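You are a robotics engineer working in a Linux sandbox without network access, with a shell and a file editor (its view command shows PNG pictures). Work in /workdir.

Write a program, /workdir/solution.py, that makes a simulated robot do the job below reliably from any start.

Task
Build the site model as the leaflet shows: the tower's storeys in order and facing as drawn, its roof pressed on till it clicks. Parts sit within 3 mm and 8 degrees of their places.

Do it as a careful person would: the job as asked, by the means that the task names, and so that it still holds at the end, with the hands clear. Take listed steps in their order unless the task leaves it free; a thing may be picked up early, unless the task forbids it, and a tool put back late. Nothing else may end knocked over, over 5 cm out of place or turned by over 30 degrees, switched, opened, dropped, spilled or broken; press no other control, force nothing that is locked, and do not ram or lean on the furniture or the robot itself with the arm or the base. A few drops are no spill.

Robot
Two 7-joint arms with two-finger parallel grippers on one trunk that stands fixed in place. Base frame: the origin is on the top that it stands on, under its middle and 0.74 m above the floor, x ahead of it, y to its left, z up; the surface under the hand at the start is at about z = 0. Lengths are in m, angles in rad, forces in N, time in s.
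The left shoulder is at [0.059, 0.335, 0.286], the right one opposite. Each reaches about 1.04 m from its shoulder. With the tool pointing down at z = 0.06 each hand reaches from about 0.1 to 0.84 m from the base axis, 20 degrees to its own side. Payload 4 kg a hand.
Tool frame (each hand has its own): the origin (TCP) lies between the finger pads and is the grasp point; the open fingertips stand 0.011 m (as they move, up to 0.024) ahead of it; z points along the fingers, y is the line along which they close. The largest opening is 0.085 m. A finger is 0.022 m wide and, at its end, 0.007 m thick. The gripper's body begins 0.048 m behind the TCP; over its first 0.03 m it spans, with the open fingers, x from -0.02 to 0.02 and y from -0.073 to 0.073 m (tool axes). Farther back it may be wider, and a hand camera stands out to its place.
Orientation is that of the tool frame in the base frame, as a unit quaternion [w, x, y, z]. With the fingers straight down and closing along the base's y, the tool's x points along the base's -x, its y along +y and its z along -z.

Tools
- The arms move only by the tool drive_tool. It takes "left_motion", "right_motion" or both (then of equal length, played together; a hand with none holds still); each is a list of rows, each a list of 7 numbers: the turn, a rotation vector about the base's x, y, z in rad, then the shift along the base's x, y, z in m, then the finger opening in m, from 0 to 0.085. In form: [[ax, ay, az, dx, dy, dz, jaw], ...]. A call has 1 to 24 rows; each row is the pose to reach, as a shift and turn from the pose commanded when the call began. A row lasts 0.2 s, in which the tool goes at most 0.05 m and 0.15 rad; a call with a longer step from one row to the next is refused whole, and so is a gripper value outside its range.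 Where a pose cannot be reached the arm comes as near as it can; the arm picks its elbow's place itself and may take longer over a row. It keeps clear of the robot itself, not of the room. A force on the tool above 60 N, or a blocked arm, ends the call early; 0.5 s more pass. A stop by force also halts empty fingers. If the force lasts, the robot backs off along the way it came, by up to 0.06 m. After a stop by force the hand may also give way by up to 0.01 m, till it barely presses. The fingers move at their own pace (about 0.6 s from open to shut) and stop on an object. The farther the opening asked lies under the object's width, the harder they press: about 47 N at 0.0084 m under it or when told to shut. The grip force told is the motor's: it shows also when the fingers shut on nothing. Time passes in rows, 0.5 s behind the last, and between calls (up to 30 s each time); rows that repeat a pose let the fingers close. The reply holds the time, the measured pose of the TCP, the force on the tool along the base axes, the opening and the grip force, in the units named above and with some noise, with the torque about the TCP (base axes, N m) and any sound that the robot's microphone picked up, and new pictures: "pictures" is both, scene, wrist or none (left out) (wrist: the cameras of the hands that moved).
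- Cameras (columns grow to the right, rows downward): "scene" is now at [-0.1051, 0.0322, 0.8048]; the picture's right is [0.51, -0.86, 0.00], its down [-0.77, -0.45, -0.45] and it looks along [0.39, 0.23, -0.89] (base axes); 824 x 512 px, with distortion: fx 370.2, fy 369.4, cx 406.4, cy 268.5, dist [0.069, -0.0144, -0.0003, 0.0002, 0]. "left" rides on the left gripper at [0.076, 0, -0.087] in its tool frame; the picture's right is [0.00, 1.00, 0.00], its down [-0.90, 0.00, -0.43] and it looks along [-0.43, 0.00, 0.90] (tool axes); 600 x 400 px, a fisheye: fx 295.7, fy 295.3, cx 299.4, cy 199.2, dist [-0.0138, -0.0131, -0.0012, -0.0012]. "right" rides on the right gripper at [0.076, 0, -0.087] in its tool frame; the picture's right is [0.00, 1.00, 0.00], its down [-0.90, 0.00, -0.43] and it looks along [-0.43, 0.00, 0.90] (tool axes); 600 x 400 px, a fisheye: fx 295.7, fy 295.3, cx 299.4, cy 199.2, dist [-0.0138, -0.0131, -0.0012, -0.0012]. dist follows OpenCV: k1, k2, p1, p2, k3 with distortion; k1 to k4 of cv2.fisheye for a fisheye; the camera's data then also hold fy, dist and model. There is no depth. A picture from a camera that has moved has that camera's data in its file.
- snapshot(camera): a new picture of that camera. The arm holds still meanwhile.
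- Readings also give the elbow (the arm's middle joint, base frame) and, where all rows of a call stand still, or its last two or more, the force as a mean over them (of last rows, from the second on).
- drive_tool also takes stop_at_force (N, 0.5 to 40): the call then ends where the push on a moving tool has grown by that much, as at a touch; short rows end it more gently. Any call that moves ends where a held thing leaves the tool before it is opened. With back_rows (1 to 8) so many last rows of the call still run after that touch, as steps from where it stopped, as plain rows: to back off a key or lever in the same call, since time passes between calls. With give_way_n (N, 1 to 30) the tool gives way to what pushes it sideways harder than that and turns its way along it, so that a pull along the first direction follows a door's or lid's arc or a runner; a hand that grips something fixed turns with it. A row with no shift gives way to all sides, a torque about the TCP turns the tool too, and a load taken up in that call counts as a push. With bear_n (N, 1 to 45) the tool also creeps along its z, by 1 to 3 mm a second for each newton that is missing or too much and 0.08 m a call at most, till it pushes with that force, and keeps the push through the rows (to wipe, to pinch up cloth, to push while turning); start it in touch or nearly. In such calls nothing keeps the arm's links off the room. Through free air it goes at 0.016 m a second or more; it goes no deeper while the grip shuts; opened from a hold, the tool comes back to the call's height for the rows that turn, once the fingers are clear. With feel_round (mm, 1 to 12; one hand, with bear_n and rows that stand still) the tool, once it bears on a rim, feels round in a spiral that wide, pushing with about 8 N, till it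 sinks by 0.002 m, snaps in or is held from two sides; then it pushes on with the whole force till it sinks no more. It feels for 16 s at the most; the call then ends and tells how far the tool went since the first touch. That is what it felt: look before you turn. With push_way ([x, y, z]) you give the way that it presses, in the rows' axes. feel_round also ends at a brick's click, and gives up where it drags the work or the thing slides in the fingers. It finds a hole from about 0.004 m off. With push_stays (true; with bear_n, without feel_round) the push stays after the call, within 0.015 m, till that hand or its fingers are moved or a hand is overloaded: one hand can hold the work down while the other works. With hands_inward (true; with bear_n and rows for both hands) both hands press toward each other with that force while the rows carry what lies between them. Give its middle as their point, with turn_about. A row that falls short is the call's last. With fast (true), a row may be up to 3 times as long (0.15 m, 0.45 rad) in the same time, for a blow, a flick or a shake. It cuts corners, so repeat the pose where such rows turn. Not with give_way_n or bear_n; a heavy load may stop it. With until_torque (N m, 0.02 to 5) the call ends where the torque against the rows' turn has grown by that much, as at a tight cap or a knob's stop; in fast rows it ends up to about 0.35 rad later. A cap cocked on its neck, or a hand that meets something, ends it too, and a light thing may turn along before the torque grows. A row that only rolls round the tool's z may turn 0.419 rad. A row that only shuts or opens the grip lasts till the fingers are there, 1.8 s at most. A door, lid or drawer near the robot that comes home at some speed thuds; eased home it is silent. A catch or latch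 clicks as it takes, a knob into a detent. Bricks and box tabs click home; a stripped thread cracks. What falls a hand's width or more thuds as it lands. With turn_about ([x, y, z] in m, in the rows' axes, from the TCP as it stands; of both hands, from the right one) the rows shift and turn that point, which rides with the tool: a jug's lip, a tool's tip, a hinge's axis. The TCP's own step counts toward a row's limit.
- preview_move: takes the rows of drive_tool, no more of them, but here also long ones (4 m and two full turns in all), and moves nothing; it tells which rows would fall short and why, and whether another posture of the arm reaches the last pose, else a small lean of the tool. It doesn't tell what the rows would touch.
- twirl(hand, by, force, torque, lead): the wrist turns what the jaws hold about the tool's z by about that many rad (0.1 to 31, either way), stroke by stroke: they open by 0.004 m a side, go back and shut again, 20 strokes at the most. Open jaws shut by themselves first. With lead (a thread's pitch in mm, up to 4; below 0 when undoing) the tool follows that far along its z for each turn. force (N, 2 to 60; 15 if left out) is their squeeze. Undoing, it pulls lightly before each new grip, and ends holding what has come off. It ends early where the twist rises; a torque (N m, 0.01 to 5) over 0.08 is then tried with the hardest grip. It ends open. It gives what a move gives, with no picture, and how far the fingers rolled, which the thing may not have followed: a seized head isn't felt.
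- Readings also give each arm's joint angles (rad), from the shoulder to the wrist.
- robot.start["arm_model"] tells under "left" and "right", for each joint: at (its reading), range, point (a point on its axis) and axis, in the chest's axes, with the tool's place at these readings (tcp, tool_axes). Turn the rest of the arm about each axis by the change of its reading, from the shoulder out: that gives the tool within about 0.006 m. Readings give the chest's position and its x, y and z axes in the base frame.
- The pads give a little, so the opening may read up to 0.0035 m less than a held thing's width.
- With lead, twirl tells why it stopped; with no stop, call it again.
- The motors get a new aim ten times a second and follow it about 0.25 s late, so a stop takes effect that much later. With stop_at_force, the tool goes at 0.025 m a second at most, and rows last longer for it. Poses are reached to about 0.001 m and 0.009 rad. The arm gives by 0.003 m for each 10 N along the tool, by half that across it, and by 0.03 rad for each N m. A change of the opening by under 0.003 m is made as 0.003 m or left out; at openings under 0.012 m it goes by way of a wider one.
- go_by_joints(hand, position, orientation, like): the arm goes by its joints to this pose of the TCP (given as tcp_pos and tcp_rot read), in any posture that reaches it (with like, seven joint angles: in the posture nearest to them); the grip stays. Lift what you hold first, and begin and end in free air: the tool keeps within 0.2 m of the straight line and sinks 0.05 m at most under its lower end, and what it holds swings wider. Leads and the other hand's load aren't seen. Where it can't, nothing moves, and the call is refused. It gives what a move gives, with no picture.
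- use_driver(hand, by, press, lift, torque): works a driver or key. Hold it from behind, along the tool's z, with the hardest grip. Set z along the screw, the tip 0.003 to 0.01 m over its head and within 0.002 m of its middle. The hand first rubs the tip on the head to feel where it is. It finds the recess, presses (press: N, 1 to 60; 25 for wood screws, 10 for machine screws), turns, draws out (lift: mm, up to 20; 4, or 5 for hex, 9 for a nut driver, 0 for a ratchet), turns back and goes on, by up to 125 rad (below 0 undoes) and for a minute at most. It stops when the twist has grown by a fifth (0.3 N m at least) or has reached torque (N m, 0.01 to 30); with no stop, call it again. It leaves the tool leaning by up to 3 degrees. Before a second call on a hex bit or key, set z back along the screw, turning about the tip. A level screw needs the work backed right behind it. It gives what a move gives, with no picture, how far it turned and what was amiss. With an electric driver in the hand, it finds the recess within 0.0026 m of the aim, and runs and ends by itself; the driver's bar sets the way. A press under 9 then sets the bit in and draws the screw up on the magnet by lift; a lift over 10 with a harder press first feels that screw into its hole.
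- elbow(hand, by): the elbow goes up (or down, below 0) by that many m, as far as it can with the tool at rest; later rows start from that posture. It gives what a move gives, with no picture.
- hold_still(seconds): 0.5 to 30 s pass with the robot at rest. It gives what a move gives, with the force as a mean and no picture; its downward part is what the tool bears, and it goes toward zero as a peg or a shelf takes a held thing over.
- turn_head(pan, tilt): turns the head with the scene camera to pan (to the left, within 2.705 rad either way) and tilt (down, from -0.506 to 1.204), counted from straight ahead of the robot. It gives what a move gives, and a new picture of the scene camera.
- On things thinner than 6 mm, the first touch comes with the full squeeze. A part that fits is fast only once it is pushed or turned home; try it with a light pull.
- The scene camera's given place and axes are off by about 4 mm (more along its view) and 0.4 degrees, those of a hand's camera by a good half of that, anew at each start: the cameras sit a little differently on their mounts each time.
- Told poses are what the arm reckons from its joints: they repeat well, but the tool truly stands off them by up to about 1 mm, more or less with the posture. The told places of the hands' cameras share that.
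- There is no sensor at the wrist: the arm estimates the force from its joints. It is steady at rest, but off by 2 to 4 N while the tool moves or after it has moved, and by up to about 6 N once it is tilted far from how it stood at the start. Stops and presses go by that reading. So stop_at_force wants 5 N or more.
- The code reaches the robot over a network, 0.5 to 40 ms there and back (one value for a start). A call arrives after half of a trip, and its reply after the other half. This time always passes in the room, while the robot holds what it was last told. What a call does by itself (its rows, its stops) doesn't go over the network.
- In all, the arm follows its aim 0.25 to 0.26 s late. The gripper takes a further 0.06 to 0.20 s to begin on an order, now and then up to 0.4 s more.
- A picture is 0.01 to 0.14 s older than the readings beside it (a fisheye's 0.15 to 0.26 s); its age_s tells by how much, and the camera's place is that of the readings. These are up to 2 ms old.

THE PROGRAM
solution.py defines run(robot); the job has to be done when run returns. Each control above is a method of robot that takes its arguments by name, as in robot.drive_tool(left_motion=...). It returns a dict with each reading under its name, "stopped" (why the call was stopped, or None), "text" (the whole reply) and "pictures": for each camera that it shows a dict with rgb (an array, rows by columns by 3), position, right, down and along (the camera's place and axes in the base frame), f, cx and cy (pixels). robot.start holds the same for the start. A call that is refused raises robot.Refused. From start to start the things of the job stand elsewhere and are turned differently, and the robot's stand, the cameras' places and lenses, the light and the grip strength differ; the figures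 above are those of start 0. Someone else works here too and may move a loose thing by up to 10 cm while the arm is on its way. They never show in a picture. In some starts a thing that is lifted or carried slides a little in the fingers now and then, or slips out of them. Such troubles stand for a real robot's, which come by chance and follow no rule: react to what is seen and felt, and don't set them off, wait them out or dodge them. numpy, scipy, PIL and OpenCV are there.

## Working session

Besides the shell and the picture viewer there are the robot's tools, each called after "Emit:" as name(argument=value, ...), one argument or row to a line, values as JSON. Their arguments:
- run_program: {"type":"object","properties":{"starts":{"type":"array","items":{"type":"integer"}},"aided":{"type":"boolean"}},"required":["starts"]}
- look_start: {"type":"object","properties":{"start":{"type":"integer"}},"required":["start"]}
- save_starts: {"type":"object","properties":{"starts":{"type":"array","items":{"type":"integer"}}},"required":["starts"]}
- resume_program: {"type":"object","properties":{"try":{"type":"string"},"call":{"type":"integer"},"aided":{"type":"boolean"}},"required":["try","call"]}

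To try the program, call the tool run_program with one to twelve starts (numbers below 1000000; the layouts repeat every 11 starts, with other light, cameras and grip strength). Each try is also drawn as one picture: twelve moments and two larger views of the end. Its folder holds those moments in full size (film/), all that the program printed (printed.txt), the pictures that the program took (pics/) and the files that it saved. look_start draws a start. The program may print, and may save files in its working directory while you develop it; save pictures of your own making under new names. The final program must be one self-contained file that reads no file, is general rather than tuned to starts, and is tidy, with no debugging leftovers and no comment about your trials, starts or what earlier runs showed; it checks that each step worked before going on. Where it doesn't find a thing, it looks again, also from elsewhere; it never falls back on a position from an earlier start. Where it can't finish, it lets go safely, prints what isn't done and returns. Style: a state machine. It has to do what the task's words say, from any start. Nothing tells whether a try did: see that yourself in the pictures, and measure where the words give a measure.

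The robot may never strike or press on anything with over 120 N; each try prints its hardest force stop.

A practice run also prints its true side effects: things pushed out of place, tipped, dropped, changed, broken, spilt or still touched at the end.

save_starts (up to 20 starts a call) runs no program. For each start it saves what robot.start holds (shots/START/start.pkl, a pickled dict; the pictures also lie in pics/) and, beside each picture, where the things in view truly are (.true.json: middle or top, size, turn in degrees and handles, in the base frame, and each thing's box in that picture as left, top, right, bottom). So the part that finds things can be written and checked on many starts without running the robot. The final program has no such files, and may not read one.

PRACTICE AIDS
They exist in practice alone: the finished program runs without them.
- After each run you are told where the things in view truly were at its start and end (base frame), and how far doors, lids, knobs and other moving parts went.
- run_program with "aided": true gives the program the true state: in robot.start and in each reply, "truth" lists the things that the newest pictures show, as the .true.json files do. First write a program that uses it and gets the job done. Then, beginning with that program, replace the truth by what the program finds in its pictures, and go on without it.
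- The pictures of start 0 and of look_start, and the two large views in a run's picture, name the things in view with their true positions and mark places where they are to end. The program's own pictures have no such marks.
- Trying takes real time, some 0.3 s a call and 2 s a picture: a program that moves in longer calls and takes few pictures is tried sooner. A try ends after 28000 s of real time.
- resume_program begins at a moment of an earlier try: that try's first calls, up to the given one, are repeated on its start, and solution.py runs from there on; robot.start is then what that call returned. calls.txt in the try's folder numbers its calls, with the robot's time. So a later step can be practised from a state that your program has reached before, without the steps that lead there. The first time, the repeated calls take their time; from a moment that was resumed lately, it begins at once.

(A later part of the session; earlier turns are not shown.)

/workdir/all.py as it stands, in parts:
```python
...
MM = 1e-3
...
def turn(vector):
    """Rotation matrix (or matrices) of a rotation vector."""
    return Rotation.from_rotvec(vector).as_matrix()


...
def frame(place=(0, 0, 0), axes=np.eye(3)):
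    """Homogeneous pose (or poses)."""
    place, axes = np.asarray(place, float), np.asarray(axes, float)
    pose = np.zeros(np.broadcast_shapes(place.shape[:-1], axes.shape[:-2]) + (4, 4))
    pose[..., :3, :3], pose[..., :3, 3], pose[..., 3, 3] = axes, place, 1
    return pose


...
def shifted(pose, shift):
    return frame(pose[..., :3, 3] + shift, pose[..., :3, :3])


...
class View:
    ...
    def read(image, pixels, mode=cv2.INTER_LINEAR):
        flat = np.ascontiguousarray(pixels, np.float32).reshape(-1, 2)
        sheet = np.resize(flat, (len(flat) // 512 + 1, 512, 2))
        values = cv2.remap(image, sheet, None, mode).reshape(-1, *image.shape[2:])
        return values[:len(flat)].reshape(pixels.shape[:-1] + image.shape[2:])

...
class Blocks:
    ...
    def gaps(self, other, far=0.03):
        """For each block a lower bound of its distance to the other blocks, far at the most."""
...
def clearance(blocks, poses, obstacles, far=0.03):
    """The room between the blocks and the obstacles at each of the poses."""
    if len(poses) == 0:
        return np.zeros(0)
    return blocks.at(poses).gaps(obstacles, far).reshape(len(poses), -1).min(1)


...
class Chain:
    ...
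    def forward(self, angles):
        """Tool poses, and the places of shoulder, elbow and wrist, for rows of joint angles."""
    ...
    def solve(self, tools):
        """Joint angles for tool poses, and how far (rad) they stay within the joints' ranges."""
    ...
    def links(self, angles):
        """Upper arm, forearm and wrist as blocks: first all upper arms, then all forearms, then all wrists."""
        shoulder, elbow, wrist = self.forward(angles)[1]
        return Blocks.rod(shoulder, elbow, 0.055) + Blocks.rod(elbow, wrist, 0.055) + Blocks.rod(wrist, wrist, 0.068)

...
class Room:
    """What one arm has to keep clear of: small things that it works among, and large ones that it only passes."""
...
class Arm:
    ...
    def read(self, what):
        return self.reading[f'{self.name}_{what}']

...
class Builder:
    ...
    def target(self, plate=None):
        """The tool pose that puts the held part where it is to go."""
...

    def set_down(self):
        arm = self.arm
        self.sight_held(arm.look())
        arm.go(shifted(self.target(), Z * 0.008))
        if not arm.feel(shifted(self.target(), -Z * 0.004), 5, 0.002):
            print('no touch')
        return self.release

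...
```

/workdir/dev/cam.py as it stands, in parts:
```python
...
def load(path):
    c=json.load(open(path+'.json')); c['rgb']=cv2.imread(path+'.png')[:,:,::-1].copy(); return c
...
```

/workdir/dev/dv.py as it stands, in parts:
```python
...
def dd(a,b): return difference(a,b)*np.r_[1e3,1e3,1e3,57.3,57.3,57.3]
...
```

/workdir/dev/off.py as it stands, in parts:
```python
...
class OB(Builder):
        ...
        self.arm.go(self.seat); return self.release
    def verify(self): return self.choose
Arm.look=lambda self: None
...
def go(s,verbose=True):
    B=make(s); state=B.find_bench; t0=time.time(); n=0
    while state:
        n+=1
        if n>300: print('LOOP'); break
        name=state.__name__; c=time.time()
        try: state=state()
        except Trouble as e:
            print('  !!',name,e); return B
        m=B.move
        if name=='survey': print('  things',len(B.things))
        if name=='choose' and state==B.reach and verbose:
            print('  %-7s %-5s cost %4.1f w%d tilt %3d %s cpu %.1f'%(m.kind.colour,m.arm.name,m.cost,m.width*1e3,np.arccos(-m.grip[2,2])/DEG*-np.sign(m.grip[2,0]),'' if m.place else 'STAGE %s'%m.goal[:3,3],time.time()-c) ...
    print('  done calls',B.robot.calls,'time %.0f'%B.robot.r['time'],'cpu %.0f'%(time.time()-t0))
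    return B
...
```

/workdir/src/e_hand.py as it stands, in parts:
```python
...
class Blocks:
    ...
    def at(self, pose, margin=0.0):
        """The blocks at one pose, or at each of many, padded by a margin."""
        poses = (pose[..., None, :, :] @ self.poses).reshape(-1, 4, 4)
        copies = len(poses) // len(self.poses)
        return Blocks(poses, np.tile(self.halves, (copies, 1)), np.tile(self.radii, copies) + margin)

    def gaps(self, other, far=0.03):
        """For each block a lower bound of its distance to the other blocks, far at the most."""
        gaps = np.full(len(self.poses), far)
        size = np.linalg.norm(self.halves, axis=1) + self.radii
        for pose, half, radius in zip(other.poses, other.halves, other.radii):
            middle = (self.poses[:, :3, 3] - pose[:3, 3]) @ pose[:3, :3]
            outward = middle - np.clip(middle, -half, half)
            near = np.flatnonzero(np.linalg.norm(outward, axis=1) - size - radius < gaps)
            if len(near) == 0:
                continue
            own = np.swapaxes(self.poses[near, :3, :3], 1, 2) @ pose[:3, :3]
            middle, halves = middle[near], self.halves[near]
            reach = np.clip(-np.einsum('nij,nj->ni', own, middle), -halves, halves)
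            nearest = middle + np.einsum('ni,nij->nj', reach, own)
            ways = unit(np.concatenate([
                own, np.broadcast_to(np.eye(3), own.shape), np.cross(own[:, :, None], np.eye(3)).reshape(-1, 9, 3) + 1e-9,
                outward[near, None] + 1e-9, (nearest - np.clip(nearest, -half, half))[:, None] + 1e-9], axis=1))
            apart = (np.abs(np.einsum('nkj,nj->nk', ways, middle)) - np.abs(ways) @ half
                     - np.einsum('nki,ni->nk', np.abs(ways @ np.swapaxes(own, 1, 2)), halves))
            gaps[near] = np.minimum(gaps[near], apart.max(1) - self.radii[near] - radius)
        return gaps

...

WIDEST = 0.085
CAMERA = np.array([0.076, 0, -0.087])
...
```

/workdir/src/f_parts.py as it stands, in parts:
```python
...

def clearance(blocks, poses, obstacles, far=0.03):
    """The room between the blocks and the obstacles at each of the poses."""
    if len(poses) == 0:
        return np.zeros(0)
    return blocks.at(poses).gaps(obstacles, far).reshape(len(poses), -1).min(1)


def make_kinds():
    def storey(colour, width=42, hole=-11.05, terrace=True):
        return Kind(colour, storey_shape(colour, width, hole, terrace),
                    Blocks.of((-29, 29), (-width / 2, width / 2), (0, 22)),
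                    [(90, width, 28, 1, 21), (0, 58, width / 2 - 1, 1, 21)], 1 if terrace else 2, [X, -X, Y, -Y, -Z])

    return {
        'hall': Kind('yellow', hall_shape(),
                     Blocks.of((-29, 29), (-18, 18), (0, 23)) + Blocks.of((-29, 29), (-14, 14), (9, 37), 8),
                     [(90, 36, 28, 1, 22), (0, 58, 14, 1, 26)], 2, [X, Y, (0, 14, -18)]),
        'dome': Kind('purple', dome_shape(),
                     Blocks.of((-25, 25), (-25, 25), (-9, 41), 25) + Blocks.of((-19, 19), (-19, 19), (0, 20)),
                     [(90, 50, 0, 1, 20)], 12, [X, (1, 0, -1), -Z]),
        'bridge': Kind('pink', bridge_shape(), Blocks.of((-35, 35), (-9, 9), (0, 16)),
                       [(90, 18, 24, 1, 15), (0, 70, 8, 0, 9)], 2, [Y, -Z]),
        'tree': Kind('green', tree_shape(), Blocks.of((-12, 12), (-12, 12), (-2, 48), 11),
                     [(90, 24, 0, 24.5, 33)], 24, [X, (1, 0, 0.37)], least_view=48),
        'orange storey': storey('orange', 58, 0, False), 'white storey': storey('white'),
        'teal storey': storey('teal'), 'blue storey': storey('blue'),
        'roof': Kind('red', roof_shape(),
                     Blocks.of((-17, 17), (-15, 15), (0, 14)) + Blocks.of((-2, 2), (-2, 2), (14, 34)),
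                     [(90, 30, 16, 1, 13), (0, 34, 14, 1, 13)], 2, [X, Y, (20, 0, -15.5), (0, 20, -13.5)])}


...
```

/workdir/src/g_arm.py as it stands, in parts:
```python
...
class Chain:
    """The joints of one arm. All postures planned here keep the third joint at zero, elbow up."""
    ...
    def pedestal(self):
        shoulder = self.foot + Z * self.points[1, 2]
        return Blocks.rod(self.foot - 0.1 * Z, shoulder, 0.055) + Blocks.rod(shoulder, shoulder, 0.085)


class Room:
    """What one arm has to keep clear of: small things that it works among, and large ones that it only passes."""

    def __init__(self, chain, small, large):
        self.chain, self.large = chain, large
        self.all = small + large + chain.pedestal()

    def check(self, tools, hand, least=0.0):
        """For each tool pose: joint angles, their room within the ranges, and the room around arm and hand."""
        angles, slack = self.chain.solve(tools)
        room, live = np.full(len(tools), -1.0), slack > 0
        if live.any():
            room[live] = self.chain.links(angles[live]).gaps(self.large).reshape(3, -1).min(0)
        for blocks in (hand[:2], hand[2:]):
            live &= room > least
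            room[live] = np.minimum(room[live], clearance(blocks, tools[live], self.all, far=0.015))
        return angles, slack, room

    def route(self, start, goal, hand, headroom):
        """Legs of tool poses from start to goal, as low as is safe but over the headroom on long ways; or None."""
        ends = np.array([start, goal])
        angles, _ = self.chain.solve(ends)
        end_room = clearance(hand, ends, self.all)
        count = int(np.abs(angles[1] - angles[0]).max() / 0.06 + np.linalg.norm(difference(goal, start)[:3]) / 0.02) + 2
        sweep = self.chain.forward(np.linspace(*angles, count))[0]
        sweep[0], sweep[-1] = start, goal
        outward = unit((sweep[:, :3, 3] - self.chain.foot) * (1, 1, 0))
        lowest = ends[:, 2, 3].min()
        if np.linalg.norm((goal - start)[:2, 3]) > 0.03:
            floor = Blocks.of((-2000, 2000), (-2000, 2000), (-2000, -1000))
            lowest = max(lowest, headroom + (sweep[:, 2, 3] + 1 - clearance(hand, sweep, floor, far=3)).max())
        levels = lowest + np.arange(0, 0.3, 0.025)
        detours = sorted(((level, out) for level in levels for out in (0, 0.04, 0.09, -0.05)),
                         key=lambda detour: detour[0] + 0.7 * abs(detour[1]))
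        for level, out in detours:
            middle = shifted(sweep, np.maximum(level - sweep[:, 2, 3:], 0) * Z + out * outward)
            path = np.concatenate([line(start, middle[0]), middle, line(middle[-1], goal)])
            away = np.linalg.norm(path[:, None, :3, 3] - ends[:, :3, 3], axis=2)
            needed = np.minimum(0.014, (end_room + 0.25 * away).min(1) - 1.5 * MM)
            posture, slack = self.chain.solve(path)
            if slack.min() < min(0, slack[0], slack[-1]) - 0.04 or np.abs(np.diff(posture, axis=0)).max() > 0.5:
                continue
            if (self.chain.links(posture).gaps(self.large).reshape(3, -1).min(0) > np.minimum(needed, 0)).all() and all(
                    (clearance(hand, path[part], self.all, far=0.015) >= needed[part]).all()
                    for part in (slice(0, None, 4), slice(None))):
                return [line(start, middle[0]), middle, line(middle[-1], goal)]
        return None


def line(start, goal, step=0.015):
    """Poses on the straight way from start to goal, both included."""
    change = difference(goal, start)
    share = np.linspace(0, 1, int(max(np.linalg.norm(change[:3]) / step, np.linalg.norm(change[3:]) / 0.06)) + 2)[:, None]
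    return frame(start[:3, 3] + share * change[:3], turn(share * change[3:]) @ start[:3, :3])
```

```bash
cd /workdir; sed -i 's/gaps = np.full(len(self.poses), far)/gaps = np.full(len(self.poses), far, float)/' src/e_hand.py; python3 dev/off.py 0 1 2 3 4 5 6 7 8 9 10
```

```text
layout 0
  things 12
  yellow  left  cost  1.7 w58 tilt   7  cpu 0.4
  purple  left  cost  2.3 w50 tilt  15  cpu 0.5
  pink    right cost  5.3 w18 tilt -22  cpu 0.3
  green   right cost  1.1 w24 tilt  22  cpu 12.2
  green   right cost  0.9 w24 tilt  29  cpu 5.8
  green   right cost  0.9 w24 tilt  22  cpu 2.3
  orange  left  cost  5.7 w58 tilt  22  cpu 0.4
  white   left  cost  3.1 w58 tilt  29  cpu 0.2
  teal    left  cost  5.6 w42 tilt  45  cpu 0.2
  white   left  cost  3.5 w58 tilt  29  cpu 0.1
  blue    left  cost  2.1 w42 tilt   0  cpu 0.2
  red     left  cost  3.4 w34 tilt   0  cpu 0.2
  done calls 152 time 330 cpu 24
layout 1
  things 12
  yellow  left  cost  1.7 w58 tilt   7  cpu 0.2
  purple  left  cost  2.4 w50 tilt  15  cpu 0.4
  pink    right cost  5.0 w18 tilt   7  cpu 0.2
  green   right cost  1.1 w24 tilt  22  cpu 11.4
  green   right cost  0.9 w24 tilt  29  cpu 5.8
  !! reach no clear way
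layout 2
  things 12
  yellow  right cost  2.0 w58 tilt  15  cpu 0.1
  purple  right cost  3.9 w50 tilt  15  cpu 0.5
  pink    right cost 10.1 w18 tilt   0 STAGE [ 0.28 -0.06  0.01] cpu 0.3
no touch
  pink    right cost 13.4 w18 tilt  -7 STAGE [ 0.28 -0.06  0.01] cpu 0.3
no touch
  pink    right cost 13.4 w18 tilt  -7 STAGE [ 0.28 -0.06  0.01] cpu 0.3
no touch
  pink    right cost 13.4 w18 tilt  -7 STAGE [ 0.28 -0.06  0.01] cpu 0.3
no touch
  pink    right cost 13.4 w18 tilt  -7 STAGE [ 0.28 -0.06  0.01] cpu 0.3
no touch
  pink    right cost 13.4 w18 tilt  -7 STAGE [ 0.28 -0.06  0.01] cpu 0.3
no touch
  pink    right cost 13.4 w18 tilt  -7 STAGE [ 0.28 -0.06  0.01] cpu 0.3
no touch
  pink    right cost 13.4 w18 tilt  -7 STAGE [ 0.28 -0.06  0.01] cpu 0.3
no touch
  pink    right cost 13.4 w18 tilt  -7 STAGE [ 0.28 -0.06  0.01] cpu 0.3
no touch
  pink    right cost 13.4 w18 tilt  -7 STAGE [ 0.28 -0.06  0.01] cpu 0.3
no touch
  pink    right cost 13.4 w18 tilt  -7 STAGE [ 0.28 -0.06  0.01] cpu 0.3
no touch
  pink    right cost 13.4 w18 tilt  -7 STAGE [ 0.28 -0.06  0.01] cpu 0.3
no touch
  pink    right cost 13.4 w18 tilt  -7 STAGE [ 0.28 -0.06  0.01] cpu 0.3
no touch
  pink    right cost 13.4 w18 tilt  -7 STAGE [ 0.28 -0.06  0.01] cpu 0.3
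no touch
  pink    right cost 13.4 w18 tilt  -7 STAGE [ 0.28 -0.06  0.01] cpu 0.3
no touch
  pink    right cost 13.4 w18 tilt  -7 STAGE [ 0.28 -0.06  0.01] cpu 0.3
no touch
  pink    right cost 13.4 w18 tilt  -7 STAGE [ 0.28 -0.06  0.01] cpu 0.3
no touch
  pink    right cost 13.4 w18 tilt  -7 STAGE [ 0.28 -0.06  0.01] cpu 0.3
no touch
  pink    right cost 13.4 w18 tilt  -7 STAGE [ 0.28 -0.06  0.01] cpu 0.3
no touch
  pink    right cost 13.4 w18 tilt  -7 STAGE [ 0.28 -0.06  0.01] cpu 0.3
no touch
  pink    right cost 13.4 w18 tilt  -7 STAGE [ 0.28 -0.06  0.01] cpu 0.3
no touch
  pink    right cost 13.4 w18 tilt  -7 STAGE [ 0.28 -0.06  0.01] cpu 0.3
no touch
  pink    right cost 13.4 w18 tilt  -7 STAGE [ 0.28 -0.06  0.01] cpu 0.3
no touch
  pink    right cost 13.4 w18 tilt  -7 STAGE [ 0.28 -0.06  0.01] cpu 0.3
no touch
  pink    right cost 13.4 w18 tilt  -7 STAGE [ 0.28 -0.06  0.01] cpu 0.3
no touch
  pink    right cost 13.4 w18 tilt  -7 STAGE [ 0.28 -0.06  0.01] cpu 0.3
no touch
  pink    right cost 13.4 w18 tilt  -7 STAGE [ 0.28 -0.06  0.01] cpu 0.3
no touch
  pink    right cost 13.4 w18 tilt  -7 STAGE [ 0.28 -0.06  0.01] cpu 0.3
no touch
  pink    right cost 13.4 w18 tilt  -7 STAGE [ 0.28 -0.06  0.01] cpu 0.3
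no touch
  pink    right cost 13.4 w18 tilt  -7 STAGE [ 0.28 -0.06  0.01] cpu 0.3
no touch
  pink    right cost 13.4 w18 tilt  -7 STAGE [ 0.28 -0.06  0.01] cpu 0.3
no touch
  pink    right cost 13.4 w18 tilt  -7 STAGE [ 0.28 -0.06  0.01] cpu 0.3
no touch
  pink    right cost 13.4 w18 tilt  -7 STAGE [ 0.28 -0.06  0.01] cpu 0.3
no touch
  pink    right cost 13.4 w18 tilt  -7 STAGE [ 0.28 -0.06  0.01] cpu 0.3
no touch
  pink    right cost 13.4 w18 tilt  -7 STAGE [ 0.28 -0.06  0.01] cpu 0.3
no touch
  pink    right cost 13.4 w18 tilt  -7 STAGE [ 0.28 -0.06  0.01] cpu 0.3
no touch
  pink    right cost 13.4 w18 tilt  -7 STAGE [ 0.28 -0.06  0.01] cpu 0.3
no touch
  pink    right cost 13.4 w18 tilt  -7 STAGE [ 0.28 -0.06  0.01] cpu 0.3
no touch
  pink    right cost 13.4 w18 tilt  -7 STAGE [ 0.28 -0.06  0.01] cpu 0.3
no touch
  pink    right cost 13.4 w18 tilt  -7 STAGE [ 0.28 -0.06  0.01] cpu 0.3
no touch
  pink    right cost 13.4 w18 tilt  -7 STAGE [ 0.28 -0.06  0.01] cpu 0.3
no touch
  pink    right cost 13.4 w18 tilt  -7 STAGE [ 0.28 -0.06  0.01] cpu 0.3
no touch
  pink    right cost 13.4 w18 tilt  -7 STAGE [ 0.28 -0.06  0.01] cpu 0.3
no touch
  pink    right cost 13.4 w18 tilt  -7 STAGE [ 0.28 -0.06  0.01] cpu 0.3
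no touch
  pink    right cost 13.4 w18 tilt  -7 STAGE [ 0.28 -0.06  0.01] cpu 0.3
no touch
  pink    right cost 13.4 w18 tilt  -7 STAGE [ 0.28 -0.06  0.01] cpu 0.3
no touch
  pink    right cost 13.4 w18 tilt  -7 STAGE [ 0.28 -0.06  0.01] cpu 0.3
no touch
  pink    right cost 13.4 w18 tilt  -7 STAGE [ 0.28 -0.06  0.01] cpu 0.3
LOOP
  done calls 503 time 718 cpu 16
layout 3
  things 12
  yellow  right cost  1.6 w58 tilt   7  cpu 0.2
  purple  right cost  2.9 w50 tilt  15  cpu 0.3
  pink    right cost  8.3 w18 tilt   0 STAGE [ 0.31 -0.01  0.01] cpu 0.4
no touch
  pink    left  cost  7.9 w18 tilt   7  cpu 0.4
  green   left  cost  1.1 w24 tilt  22  cpu 6.4
  green   left  cost  1.1 w24 tilt  22  cpu 3.0
  !! carry_over no clear way
layout 4
  things 12
  yellow  right cost  1.6 w58 tilt   7  cpu 0.2
  purple  right cost  3.1 w50 tilt  15  cpu 0.3
  pink    right cost  7.6 w18 tilt  15  cpu 0.4
  green   right cost  0.9 w24 tilt  22  cpu 5.6
  green   right cost  1.3 w24 tilt  37  cpu 2.7
  green   right cost  1.5 w24 tilt  37  cpu 1.1
  orange  right cost  3.0 w58 tilt  22  cpu 0.2
  white   right cost  3.1 w58 tilt  29  cpu 0.1
  teal    right cost  1.3 w42 tilt   0  cpu 0.1
  white   right cost  3.6 w58 tilt  15  cpu 0.2
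  blue    right cost  1.5 w58 tilt   0  cpu 0.1
  red     right cost  3.6 w34 tilt   0  cpu 0.2
  done calls 136 time 279 cpu 13
layout 5
  things 12
  yellow  left  cost  1.5 w58 tilt   7  cpu 0.2
  purple  left  cost  2.3 w50 tilt  15  cpu 0.4
  pink    right cost  4.7 w18 tilt   0  cpu 0.2
  green   right cost  1.2 w24 tilt  22  cpu 10.9
  green   right cost  0.9 w24 tilt  29  cpu 5.3
  green   right cost  1.0 w24 tilt  22  cpu 2.2
  orange  left  cost  6.1 w58 tilt  29  cpu 0.9
  white   left  cost  3.3 w58 tilt  29  cpu 0.1
  teal    left  cost  2.3 w58 tilt  15  cpu 0.1
  white   left  cost  3.7 w58 tilt  29  cpu 0.1
  blue    left  cost  1.6 w58 tilt   7  cpu 0.1
  red     left  cost  3.3 w34 tilt   0  cpu 0.1
  done calls 143 time 295 cpu 22
layout 6
  things 12
  yellow  left  cost  1.4 w58 tilt   7  cpu 0.2
  purple  left  cost  2.6 w50 tilt  15  cpu 0.3
  pink    right cost  4.6 w18 tilt   0  cpu 0.2
  green   right cost  1.2 w24 tilt  22  cpu 9.1
  green   right cost  0.9 w24 tilt  29  cpu 4.2
  green   right cost  1.4 w24 tilt  15  cpu 1.8
  !! reach no clear way
layout 7
  things 12
  yellow  left  cost  1.6 w58 tilt   7  cpu 0.1
  purple  left  cost  2.4 w50 tilt  15  cpu 0.4
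  pink    right cost  4.6 w18 tilt   0  cpu 0.2
  green   right cost  1.2 w24 tilt  22  cpu 8.9
  green   right cost  0.9 w24 tilt  29  cpu 4.7
  green   right cost  0.9 w24 tilt  22  cpu 1.9
  orange  right cost  2.9 w58 tilt -22  cpu 0.1
  white   right cost  3.4 w42 tilt -29  cpu 0.1
  teal    right cost  6.0 w58 tilt -22 STAGE [0.34 0.07 0.01] cpu 0.6
no touch
  teal    right cost  2.3 w42 tilt  -7  cpu 0.1
  white   left  cost  5.1 w42 tilt  15  cpu 0.1
  blue    left  cost  1.6 w58 tilt   7  cpu 0.1
  red     left  cost  3.3 w34 tilt   0  cpu 0.1
  done calls 154 time 314 cpu 19
layout 8
  things 12
  yellow  right cost  3.3 w36 tilt -22  cpu 0.2
  purple  right cost  3.1 w50 tilt  15  cpu 0.4
  pink    right cost  8.6 w18 tilt   0 STAGE [0.22 0.07 0.  ] cpu 0.4
no touch
  pink    left  cost  8.0 w18 tilt   7  cpu 0.3
  green   left  cost  1.1 w24 tilt  22  cpu 5.5
  !! carry_over no clear way
layout 9
  things 12
  yellow  right cost  1.6 w58 tilt   7  cpu 0.2
  purple  right cost  3.0 w50 tilt  15  cpu 0.4
  pink    left  cost  6.6 w18 tilt -22  cpu 0.4
  green   left  cost  1.1 w24 tilt  22  cpu 6.4
  !! carry_over no clear way
layout 10
  things 12
  yellow  right cost  1.9 w58 tilt  15  cpu 0.1
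  purple  right cost  3.8 w50 tilt  15  cpu 0.4
  pink    right cost 10.8 w18 tilt   7 STAGE [ 0.25 -0.14  0.01] cpu 0.2
no touch
  pink    right cost 14.0 w18 tilt   7 STAGE [ 0.25 -0.14  0.01] cpu 0.2
no touch
  pink    right cost 14.0 w18 tilt   7 STAGE [ 0.25 -0.14  0.01] cpu 0.2
no touch
  pink    right cost 14.0 w18 tilt   7 STAGE [ 0.25 -0.14  0.01] cpu 0.3
no touch
  pink    right cost 14.0 w18 tilt   7 STAGE [ 0.25 -0.14  0.01] cpu 0.3
no touch
  pink    right cost 14.0 w18 tilt   7 STAGE [ 0.25 -0.14  0.01] cpu 0.3
no touch
  pink    right cost 14.0 w18 tilt   7 STAGE [ 0.25 -0.14  0.01] cpu 0.2
no touch
  pink    right cost 14.0 w18 tilt   7 STAGE [ 0.25 -0.14  0.01] cpu 0.3
no touch
  pink    right cost 14.0 w18 tilt   7 STAGE [ 0.25 -0.14  0.01] cpu 0.2
no touch
  pink    right cost 14.0 w18 tilt   7 STAGE [ 0.25 -0.14  0.01] cpu 0.2
no touch
  pink    right cost 14.0 w18 tilt   7 STAGE [ 0.25 -0.14  0.01] cpu 0.3
no touch
  pink    right cost 14.0 w18 tilt   7 STAGE [ 0.25 -0.14  0.01] cpu 0.3
no touch
  pink    right cost 14.0 w18 tilt   7 STAGE [ 0.25 -0.14  0.01] cpu 0.3
no touch
  pink    right cost 14.0 w18 tilt   7 STAGE [ 0.25 -0.14  0.01] cpu 0.2
no touch
  pink    right cost 14.0 w18 tilt   7 STAGE [ 0.25 -0.14  0.01] cpu 0.3
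no touch
  pink    right cost 14.0 w18 tilt   7 STAGE [ 0.25 -0.14  0.01] cpu 0.3
no touch
  pink    right cost 14.0 w18 tilt   7 STAGE [ 0.25 -0.14  0.01] cpu 0.2
no touch
  pink    right cost 14.0 w18 tilt   7 STAGE [ 0.25 -0.14  0.01] cpu 0.2
no touch
  pink    right cost 14.0 w18 tilt   7 STAGE [ 0.25 -0.14  0.01] cpu 0.2
no touch
  pink    right cost 14.0 w18 tilt   7 STAGE [ 0.25 -0.14  0.01] cpu 0.2
no touch
  pink    right cost 14.0 w18 tilt   7 STAGE [ 0.25 -0.14  0.01] cpu 0.2
no touch
  pink    right cost 14.0 w18 tilt   7 STAGE [ 0.25 -0.14  0.01] cpu 0.2
no touch
  pink    right cost 14.0 w18 tilt   7 STAGE [ 0.25 -0.14  0.01] cpu 0.2
no touch
  pink    right cost 14.0 w18 tilt   7 STAGE [ 0.25 -0.14  0.01] cpu 0.2
no touch
  pink    right cost 14.0 w18 tilt   7 STAGE [ 0.25 -0.14  0.01] cpu 0.2
no touch
  pink    right cost 14.0 w18 tilt   7 STAGE [ 0.25 -0.14  0.01] cpu 0.2
no touch
  pink    right cost 14.0 w18 tilt   7 STAGE [ 0.25 -0.14  0.01] cpu 0.2
no touch
  pink    right cost 14.0 w18 tilt   7 STAGE [ 0.25 -0.14  0.01] cpu 0.2
no touch
  pink    right cost 14.0 w18 tilt   7 STAGE [ 0.25 -0.14  0.01] cpu 0.2
no touch
  pink    right cost 14.0 w18 tilt   7 STAGE [ 0.25 -0.14  0.01] cpu 0.2
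no touch
  pink    right cost 14.0 w18 tilt   7 STAGE [ 0.25 -0.14  0.01] cpu 0.2
no touch
  pink    right cost 14.0 w18 tilt   7 STAGE [ 0.25 -0.14  0.01] cpu 0.2
no touch
  pink    right cost 14.0 w18 tilt   7 STAGE [ 0.25 -0.14  0.01] cpu 0.2
no touch
  pink    right cost 14.0 w18 tilt   7 STAGE [ 0.25 -0.14  0.01] cpu 0.2
no touch
  pink    right cost 14.0 w18 tilt   7 STAGE [ 0.25 -0.14  0.01] cpu 0.2
no touch
  pink    right cost 14.0 w18 tilt   7 STAGE [ 0.25 -0.14  0.01] cpu 0.2
no touch
  pink    right cost 14.0 w18 tilt   7 STAGE [ 0.25 -0.14  0.01] cpu 0.2
no touch
  pink    right cost 14.0 w18 tilt   7 STAGE [ 0.25 -0.14  0.01] cpu 0.2
no touch
  pink    right cost 14.0 w18 tilt   7 STAGE [ 0.25 -0.14  0.01] cpu 0.2
no touch
  pink    right cost 14.0 w18 tilt   7 STAGE [ 0.25 -0.14  0.01] cpu 0.2
no touch
  pink    right cost 14.0 w18 tilt   7 STAGE [ 0.25 -0.14  0.01] cpu 0.3
no touch
  pink    right cost 14.0 w18 tilt   7 STAGE [ 0.25 -0.14  0.01] cpu 0.2
no touch
  pink    right cost 14.0 w18 tilt   7 STAGE [ 0.25 -0.14  0.01] cpu 0.2
no touch
  pink    right cost 14.0 w18 tilt   7 STAGE [ 0.25 -0.14  0.01] cpu 0.2
no touch
  pink    right cost 14.0 w18 tilt   7 STAGE [ 0.25 -0.14  0.01] cpu 0.2
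no touch
  pink    right cost 14.0 w18 tilt   7 STAGE [ 0.25 -0.14  0.01] cpu 0.2
no touch
  pink    right cost 14.0 w18 tilt   7 STAGE [ 0.25 -0.14  0.01] cpu 0.2
no touch
  pink    right cost 14.0 w18 tilt   7 STAGE [ 0.25 -0.14  0.01] cpu 0.2
LOOP
  done calls 503 time 715 cpu 14
```

```bash
cd /workdir; python3 - <<'EOF'
s=open('dev/off.py').read()
s=s.replace("    def verify(self)","    def set_down(self):\n        self.arm.go(self.target()); return self.release\n    def verify(self)")
s=s.replace("if n>300:","if n>130:")
open('dev/off.py','w').write(s)
EOF
cat > /tmp/t.py <<'EOF'
import sys; sys.argv=['x']
exec(open('/workdir/dev/off.py').read())
_r=Room.route
def r2(self,start,goal,hand,headroom):
    o=_r(self,start,goal,hand,headroom)
    if o is None:
        global L; L=(self,start,goal,hand,headroom)
    return o
Room.route=r2
for s in (1,3,6,9):
    B=go(s,False); R,start,goal,hand,_=L
    ends=np.array([start,goal]); ang,sl=R.chain.solve(ends); print(ends[:,:3,3],ang,sl,clearance(hand,ends,R.all)*1e3, R.chain.links(ang).gaps(R.large)*1e3)
    for e in ends:
        up=shifted(e,np.arange(0,.2,.02)[:,None]*Z); a,sl=R.chain.solve(up); print(' up',(clearance(hand,up,R.all)*1e3).round(),sl.round(2))
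    sw=R.chain.forward(np.linspace(*ang,12))[0]; print(' sweep z',sw[:,2,3],(clearance(hand,sw,R.all)*1e3).round())
EOF
python3 /tmp/t.py
```

```text
  things 12
  !! reach no clear way
[[0.23 0.4  0.12]
 [0.12 0.26 0.1 ]] [[ 1.26  1.   -0.    0.93 -0.27  0.9  -2.43]
 [ 1.28  0.7  -0.    1.75 -0.9   0.48 -1.55]] [0.42 0.33] [17.62 16.42] [30. 30. 30. 30. 30. 30.]
 up [18. 30. 30. 30. 30. 29. 30. 30. 30. 30.] [0.42 0.41 0.39 0.38 0.36 0.35 0.33 0.29 0.22 0.14]
 up [ 16.  16.  13.   5.   1.   1.   5.   3.  -1. -10.] [0.33 0.36 0.4  0.44 0.48 0.52 0.57 0.62 0.66 0.71]
 sweep z [0.12 0.12 0.11 0.11 0.11 0.11 0.11 0.11 0.11 0.1  0.1  0.1 ] [ 18.  12.  12.  16.   7.   0.  -6. -10. -12.  -9.   2.  16.]
  things 12
  !! carry_over no clear way
[[ 0.25 -0.46  0.09]
 [ 0.22 -0.23  0.1 ]] [[ 1.27  1.23  0.    0.53 -0.19  1.04 -2.64]
 [ 1.41  0.69  0.    1.69  0.49  0.49  2.11]] [0.18 0.34] [26.18 16.  ] [30. 30. 30. 30. 30. 30.]
 up [26. 30. 30. 30. 30. 30. 26. 11. -0. -6.] [ 0.18  0.15  0.11  0.06 -0.   -0.09 -0.27 -0.35 -0.35 -0.35]
 up [16. 29. 30. 30. 30. 30. 30. 30. 30. 30.] [0.34 0.39 0.44 0.48 0.53 0.55 0.53 0.5  0.48 0.46]
 sweep z [0.09 0.08 0.08 0.08 0.09 0.09 0.09 0.09 0.09 0.1  0.1  0.1 ] [ 26.  23.   3. -10. -14. -18.  -7.  -5.  -6.  -4.  -2.  16.]
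  things 12
  !! reach no clear way
[[0.23 0.35 0.12]
 [0.17 0.36 0.1 ]] [[ 1.26  0.81 -0.    1.4  -0.35  0.46 -2.55]
 [ 1.32  1.02 -0.    0.91 -0.26  1.1  -1.96]] [0.3  0.56] [20.06  7.09] [30.   30.   30.   30.   30.   19.37]
 up [20. 26. 29. 22. 18. 17. 19. 22. 22. 22.] [0.3  0.27 0.24 0.21 0.19 0.17 0.15 0.13 0.12 0.1 ]
 up [  7.   5.   0.  -3.  -8. -15. -17. -18. -18. -16.] [0.56 0.54 0.51 0.48 0.44 0.4  0.35 0.29 0.22 0.14]
 sweep z [0.12 0.12 0.12 0.11 0.11 0.11 0.1  0.1  0.1  0.1  0.1  0.1 ] [20. 16. 12. 10. 10. 11. 13. 16. 14. 12. 10.  7.]
  things 12
  !! carry_over no clear way
[[ 0.16 -0.32  0.08]
 [ 0.29 -0.34  0.1 ]] [[ 1.26  1.24  0.    0.52 -0.35  1.57 -1.07]
 [ 1.07  1.16  0.    0.65 -0.4   1.35 -1.5 ]] [0.17 0.3 ] [21.76 15.27] [30. 30. 30. 30. 30. 30.]
 up [22. 22. 12.  5. -3. -8. -8. -4. -4. -3.] [ 0.17  0.14  0.11  0.06  0.   -0.08 -0.22 -0.35 -0.35 -0.35]
 up [15. 23. 30. 30. 30. 30. 30. 30. 30. 30.] [ 0.3   0.27  0.24  0.19  0.14  0.08 -0.01 -0.13 -0.35 -0.35]
 sweep z [0.08 0.08 0.08 0.08 0.08 0.09 0.09 0.09 0.09 0.09 0.1  0.1 ] [22. 30. 26. 18. 12. 12.  0. -8. -6. -3.  8. 15.]
```

```bash
cd /workdir; python3 - <<'EOF'
s=open('src/g_arm.py').read()
i=s.index('class Room:'); j=s.index('def line(')
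new='''class Room:
    """What one arm has to keep clear of: small things that it works among, and large ones that it only passes.

    The large ones are known less well, so the gaps to them count half.
    """

    def __init__(self, chain, small, large):
        self.chain, self.small, self.large = chain, small + chain.pedestal(), large

    def around(self, angles, tools, hand, least):
        """The room around arm and hand in each posture; it is not worked out in full where it is under least."""
        room = self.chain.links(angles).gaps(self.large, 0.04).reshape(3, -1).min(0) / 2
        for blocks, obstacles, share in ((hand[:2], self.small, 1), (hand, self.large, 0.5), (hand[2:], self.small, 1)):
            live = room > least
            room[live] = np.minimum(room[live], share * clearance(blocks, tools[live], obstacles, 0.02 / share))
        return room

    def check(self, tools, hand, least=0.0):
        """For each tool pose: joint angles, their slack within the ranges, and the room around arm and hand."""
        angles, slack = self.chain.solve(tools)
        room, live = np.full(len(tools), -1.0), slack > 0
        if live.any():
            room[live] = self.around(angles[live], tools[live], hand, least)
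        return angles, slack, room

    def route(self, now, start, goal, hand, headroom):
        """Legs of tool poses from start to goal that keep over the headroom except at the ends; or None."""
        ends = np.array([start, goal])
        angles = self.chain.solve(ends)[0]
        angles[0, 6] += 2 * np.pi * np.round((now[6] - angles[0, 6]) / (2 * np.pi))
        end_room, end_low = self.around(angles, ends, hand, -1), lowest(hand, ends)

        def passable(postures):
            tools = self.chain.forward(postures)[0]
            away = tools[:, None, :3, 3] - ends[:, :3, 3]
            level = np.minimum(headroom, (end_low + 2 * np.linalg.norm(away[..., :2], axis=2)).min(1) - 3 * MM)
            needed = np.minimum(margin, (end_room + 0.15 * np.linalg.norm(away, axis=2)).min(1) - 1.5 * MM)
            return (lowest(hand, tools) > level).all() and (self.around(postures, tools, hand, needed) > needed).all()

        def joined(a, b):
            return passable(sweep(a, b, 0.12)) and passable(sweep(a, b, 0.02))

        for margin in (0.018, 0.012, 0.007):
            way = connect(*angles, self.waypoints(angles, ends), joined)
            if way:
                return [self.chain.forward(sweep(a, b, 0.03))[0] for a, b in zip(way, way[1:])]
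        return None

    def waypoints(self, angles, ends):
        """Postures to try between two ends: first straight above them, then scattered more and more."""
        random, count = np.random.default_rng(0), 150
        levels = ends[:, 2, 3].min() + np.arange(0.02, 0.2, 0.02)
        above = [shifted(end, Z * (level - end[2, 3])) for level in levels for end in ends if level > end[2, 3]]
        share = np.clip(random.uniform(-0.6, 1.6, (count, 1)), 0, 1)
        between = self.chain.forward(angles[0] + share * (angles[1] - angles[0]))[0]
        scatter = random.normal((0, 0, 0.8, 0, 0, 0), 1, (count, 6)) * np.linspace(0.02, 0.1, count)[:, None]
        scattered = frame(between[:, :3, 3] + scatter[:, :3], turn(3 * scatter[:, 3:]) @ between[:, :3, :3])
        postures, slack = self.chain.solve(np.concatenate([above, scattered]))
        return postures[slack > 0]


def connect(start, goal, waypoints, joined):
    """Grow a tree from each end until a waypoint joins both; give the way with its needless corners left out."""
    if joined(start, goal):
        return [start, goal]
    trees = [[start]], [[goal]]
    for point in waypoints:
        branches = [min(tree, key=lambda branch: np.linalg.norm(branch[-1] - point)) for tree in trees]
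        reached = [joined(branch[-1], point) for branch in branches]
        if all(reached):
            corners, way = branches[0][1:] + [point] + branches[1][::-1], [start]
            while corners:
                k = next(k for k in reversed(range(len(corners))) if k == 0 or joined(way[-1], corners[k]))
                way, corners = way + [corners[k]], corners[k + 1:]
            return way
        for tree, branch, ok in zip(trees, branches, reached):
            tree += [branch + [point]] * ok
    return None


def sweep(start, goal, step):
    """Postures on the straight way between two, both included."""
    return np.linspace(start, goal, int(np.linalg.norm(goal - start) / step) + 2)


'''
s=s[:i]+new+s[j:]
open('src/g_arm.py','w').write(s)

s=open('src/f_parts.py').read()
i=s.index('def clearance('); j=s.index('def make_kinds')
cl=s[i:j]; s=s[:i]+s[j:]
open('src/f_parts.py','w').write(s)
s=open('src/e_hand.py').read()
s=s.replace('WIDEST = 0.085', cl+'''def lowest(blocks, poses):
    """The height of the blocks' lowest point at each of the poses."""
    placed = blocks.at(poses)
    bottoms = placed.poses[:, 2, 3] - (np.abs(placed.poses[:, 2, :3]) * placed.halves).sum(1) - placed.radii
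    return bottoms.reshape(len(poses), -1).min(1)


WIDEST = 0.085''')
open('src/e_hand.py','w').write(s)
EOF
cat > /tmp/t.py <<'EOF'
exec(open('/workdir/dev/dv.py').read())
st=pickle.load(open('/workdir/shots/0/start.pkl','rb'))
for n in ('left','right'):
    c=Chain(st['arm_model'][n],np.array(st['chest position']))
    q=np.random.default_rng(0).uniform(c.LOW,c.HIGH,(200,7)); q[:,2]=0
    T=c.forward(q)[0]; q2=c.solve(T)[0]; T2=c.forward(q2)[0]
    e=np.array([dd(a,b) for a,b in zip(T,T2)]); print(np.percentile(np.abs(e),[50,90,100],axis=0))
for s in range(32):
    st=pickle.load(open(f'/workdir/shots/{s}/start.pkl','rb'))
    print(s,[ (np.array(st[n+'_tcp_pos']).round(2).tolist(), round(st[n+'_joint angles'][6],1)) for n in ('left','right')],end=' | ' if s%2==0 else '\n')
EOF
python3 /tmp/t.py
```

```text
[[0.14 0.14 0.19 0.   0.   0.  ]
 [0.4  0.35 0.38 0.01 0.01 0.  ]
 [0.66 0.64 0.53 0.01 0.01 0.01]]
[[0.12 0.11 0.12 0.   0.   0.  ]
 [0.3  0.26 0.28 0.01 0.01 0.01]
 [0.65 0.4  0.52 0.02 0.01 0.01]]
0 [([0.4, 0.51, 0.33], -2.6), ([0.37, 0.04, 0.23], 2.2)] | 1 [([0.4, 0.49, 0.32], -2.6), ([0.37, 0.04, 0.29], 2.3)]
2 [([0.46, -0.06, 0.36], 2.5), ([0.43, -0.61, 0.3], -2.3)] | 3 [([0.54, -0.03, 0.28], 2.4), ([0.38, -0.54, 0.34], -2.5)]
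4 [([0.46, -0.0, 0.36], 2.4), ([0.43, -0.65, 0.26], -2.4)] | 5 [([0.49, 0.58, 0.28], -2.4), ([0.37, 0.05, 0.33], 2.3)]
6 [([0.41, 0.48, 0.28], -2.5), ([0.37, 0.03, 0.27], 2.3)] | 7 [([0.46, 0.59, 0.29], -2.4), ([0.38, 0.02, 0.29], 2.3)]
8 [([0.46, -0.04, 0.36], 2.4), ([0.44, -0.57, 0.32], -2.4)] | 9 [([0.45, -0.09, 0.32], 2.4), ([0.43, -0.62, 0.27], -2.4)]
10 [([0.46, -0.02, 0.36], 2.4), ([0.37, -0.51, 0.35], -2.6)] | 11 [([0.37, 0.44, 0.35], -2.8), ([0.37, 0.05, 0.33], 2.3)]
12 [([0.17, 0.66, 0.33], -1.8), ([0.37, 0.03, 0.28], 2.3)] | 13 [([0.45, -0.08, 0.26], 2.4), ([0.4, -0.57, 0.29], -2.4)]
14 [([0.46, -0.03, 0.36], 2.3), ([0.49, -0.51, 0.28], -2.5)] | 15 [([0.45, -0.08, 0.28], 2.4), ([0.41, -0.63, 0.29], -2.4)]
16 [([0.42, 0.47, 0.34], -2.5), ([0.37, 0.06, 0.35], 2.2)] | 17 [([0.43, 0.55, 0.32], -2.5), ([0.37, 0.07, 0.33], 2.2)]
18 [([0.42, 0.56, 0.26], -2.4), ([0.38, 0.03, 0.29], 2.3)] | 19 [([0.46, -0.06, 0.36], 2.5), ([0.47, -0.59, 0.3], -2.4)]
20 [([0.46, -0.0, 0.36], 2.5), ([0.45, -0.6, 0.29], -2.4)] | 21 [([0.46, -0.02, 0.36], 2.5), ([0.46, -0.63, 0.29], -2.3)]
22 [([0.45, 0.49, 0.26], -2.5), ([0.38, 0.03, 0.31], 2.3)] | 23 [([0.44, 0.61, 0.29], -2.4), ([0.45, 0.08, 0.28], 2.4)]
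24 [([0.45, -0.09, 0.31], 2.4), ([0.46, -0.6, 0.28], -2.4)] | 25 [([0.46, -0.02, 0.36], 2.5), ([0.38, -0.49, 0.35], -2.6)]
26 [([0.46, -0.01, 0.36], 2.5), ([0.4, -0.44, 0.34], -2.4)] | 27 [([0.49, 0.54, 0.29], -2.4), ([0.37, 0.05, 0.28], 2.3)]
28 [([0.44, 0.54, 0.27], -2.4), ([0.38, 0.01, 0.3], 2.3)] | 29 [([0.46, 0.6, 0.26], -2.4), ([0.37, 0.06, 0.31], 2.3)]
30 [([0.45, -0.09, 0.26], 2.3), ([0.42, -0.46, 0.34], -2.6)] | 31 [([0.45, -0.08, 0.31], 2.4), ([0.42, -0.66, 0.32], -2.3)]
```

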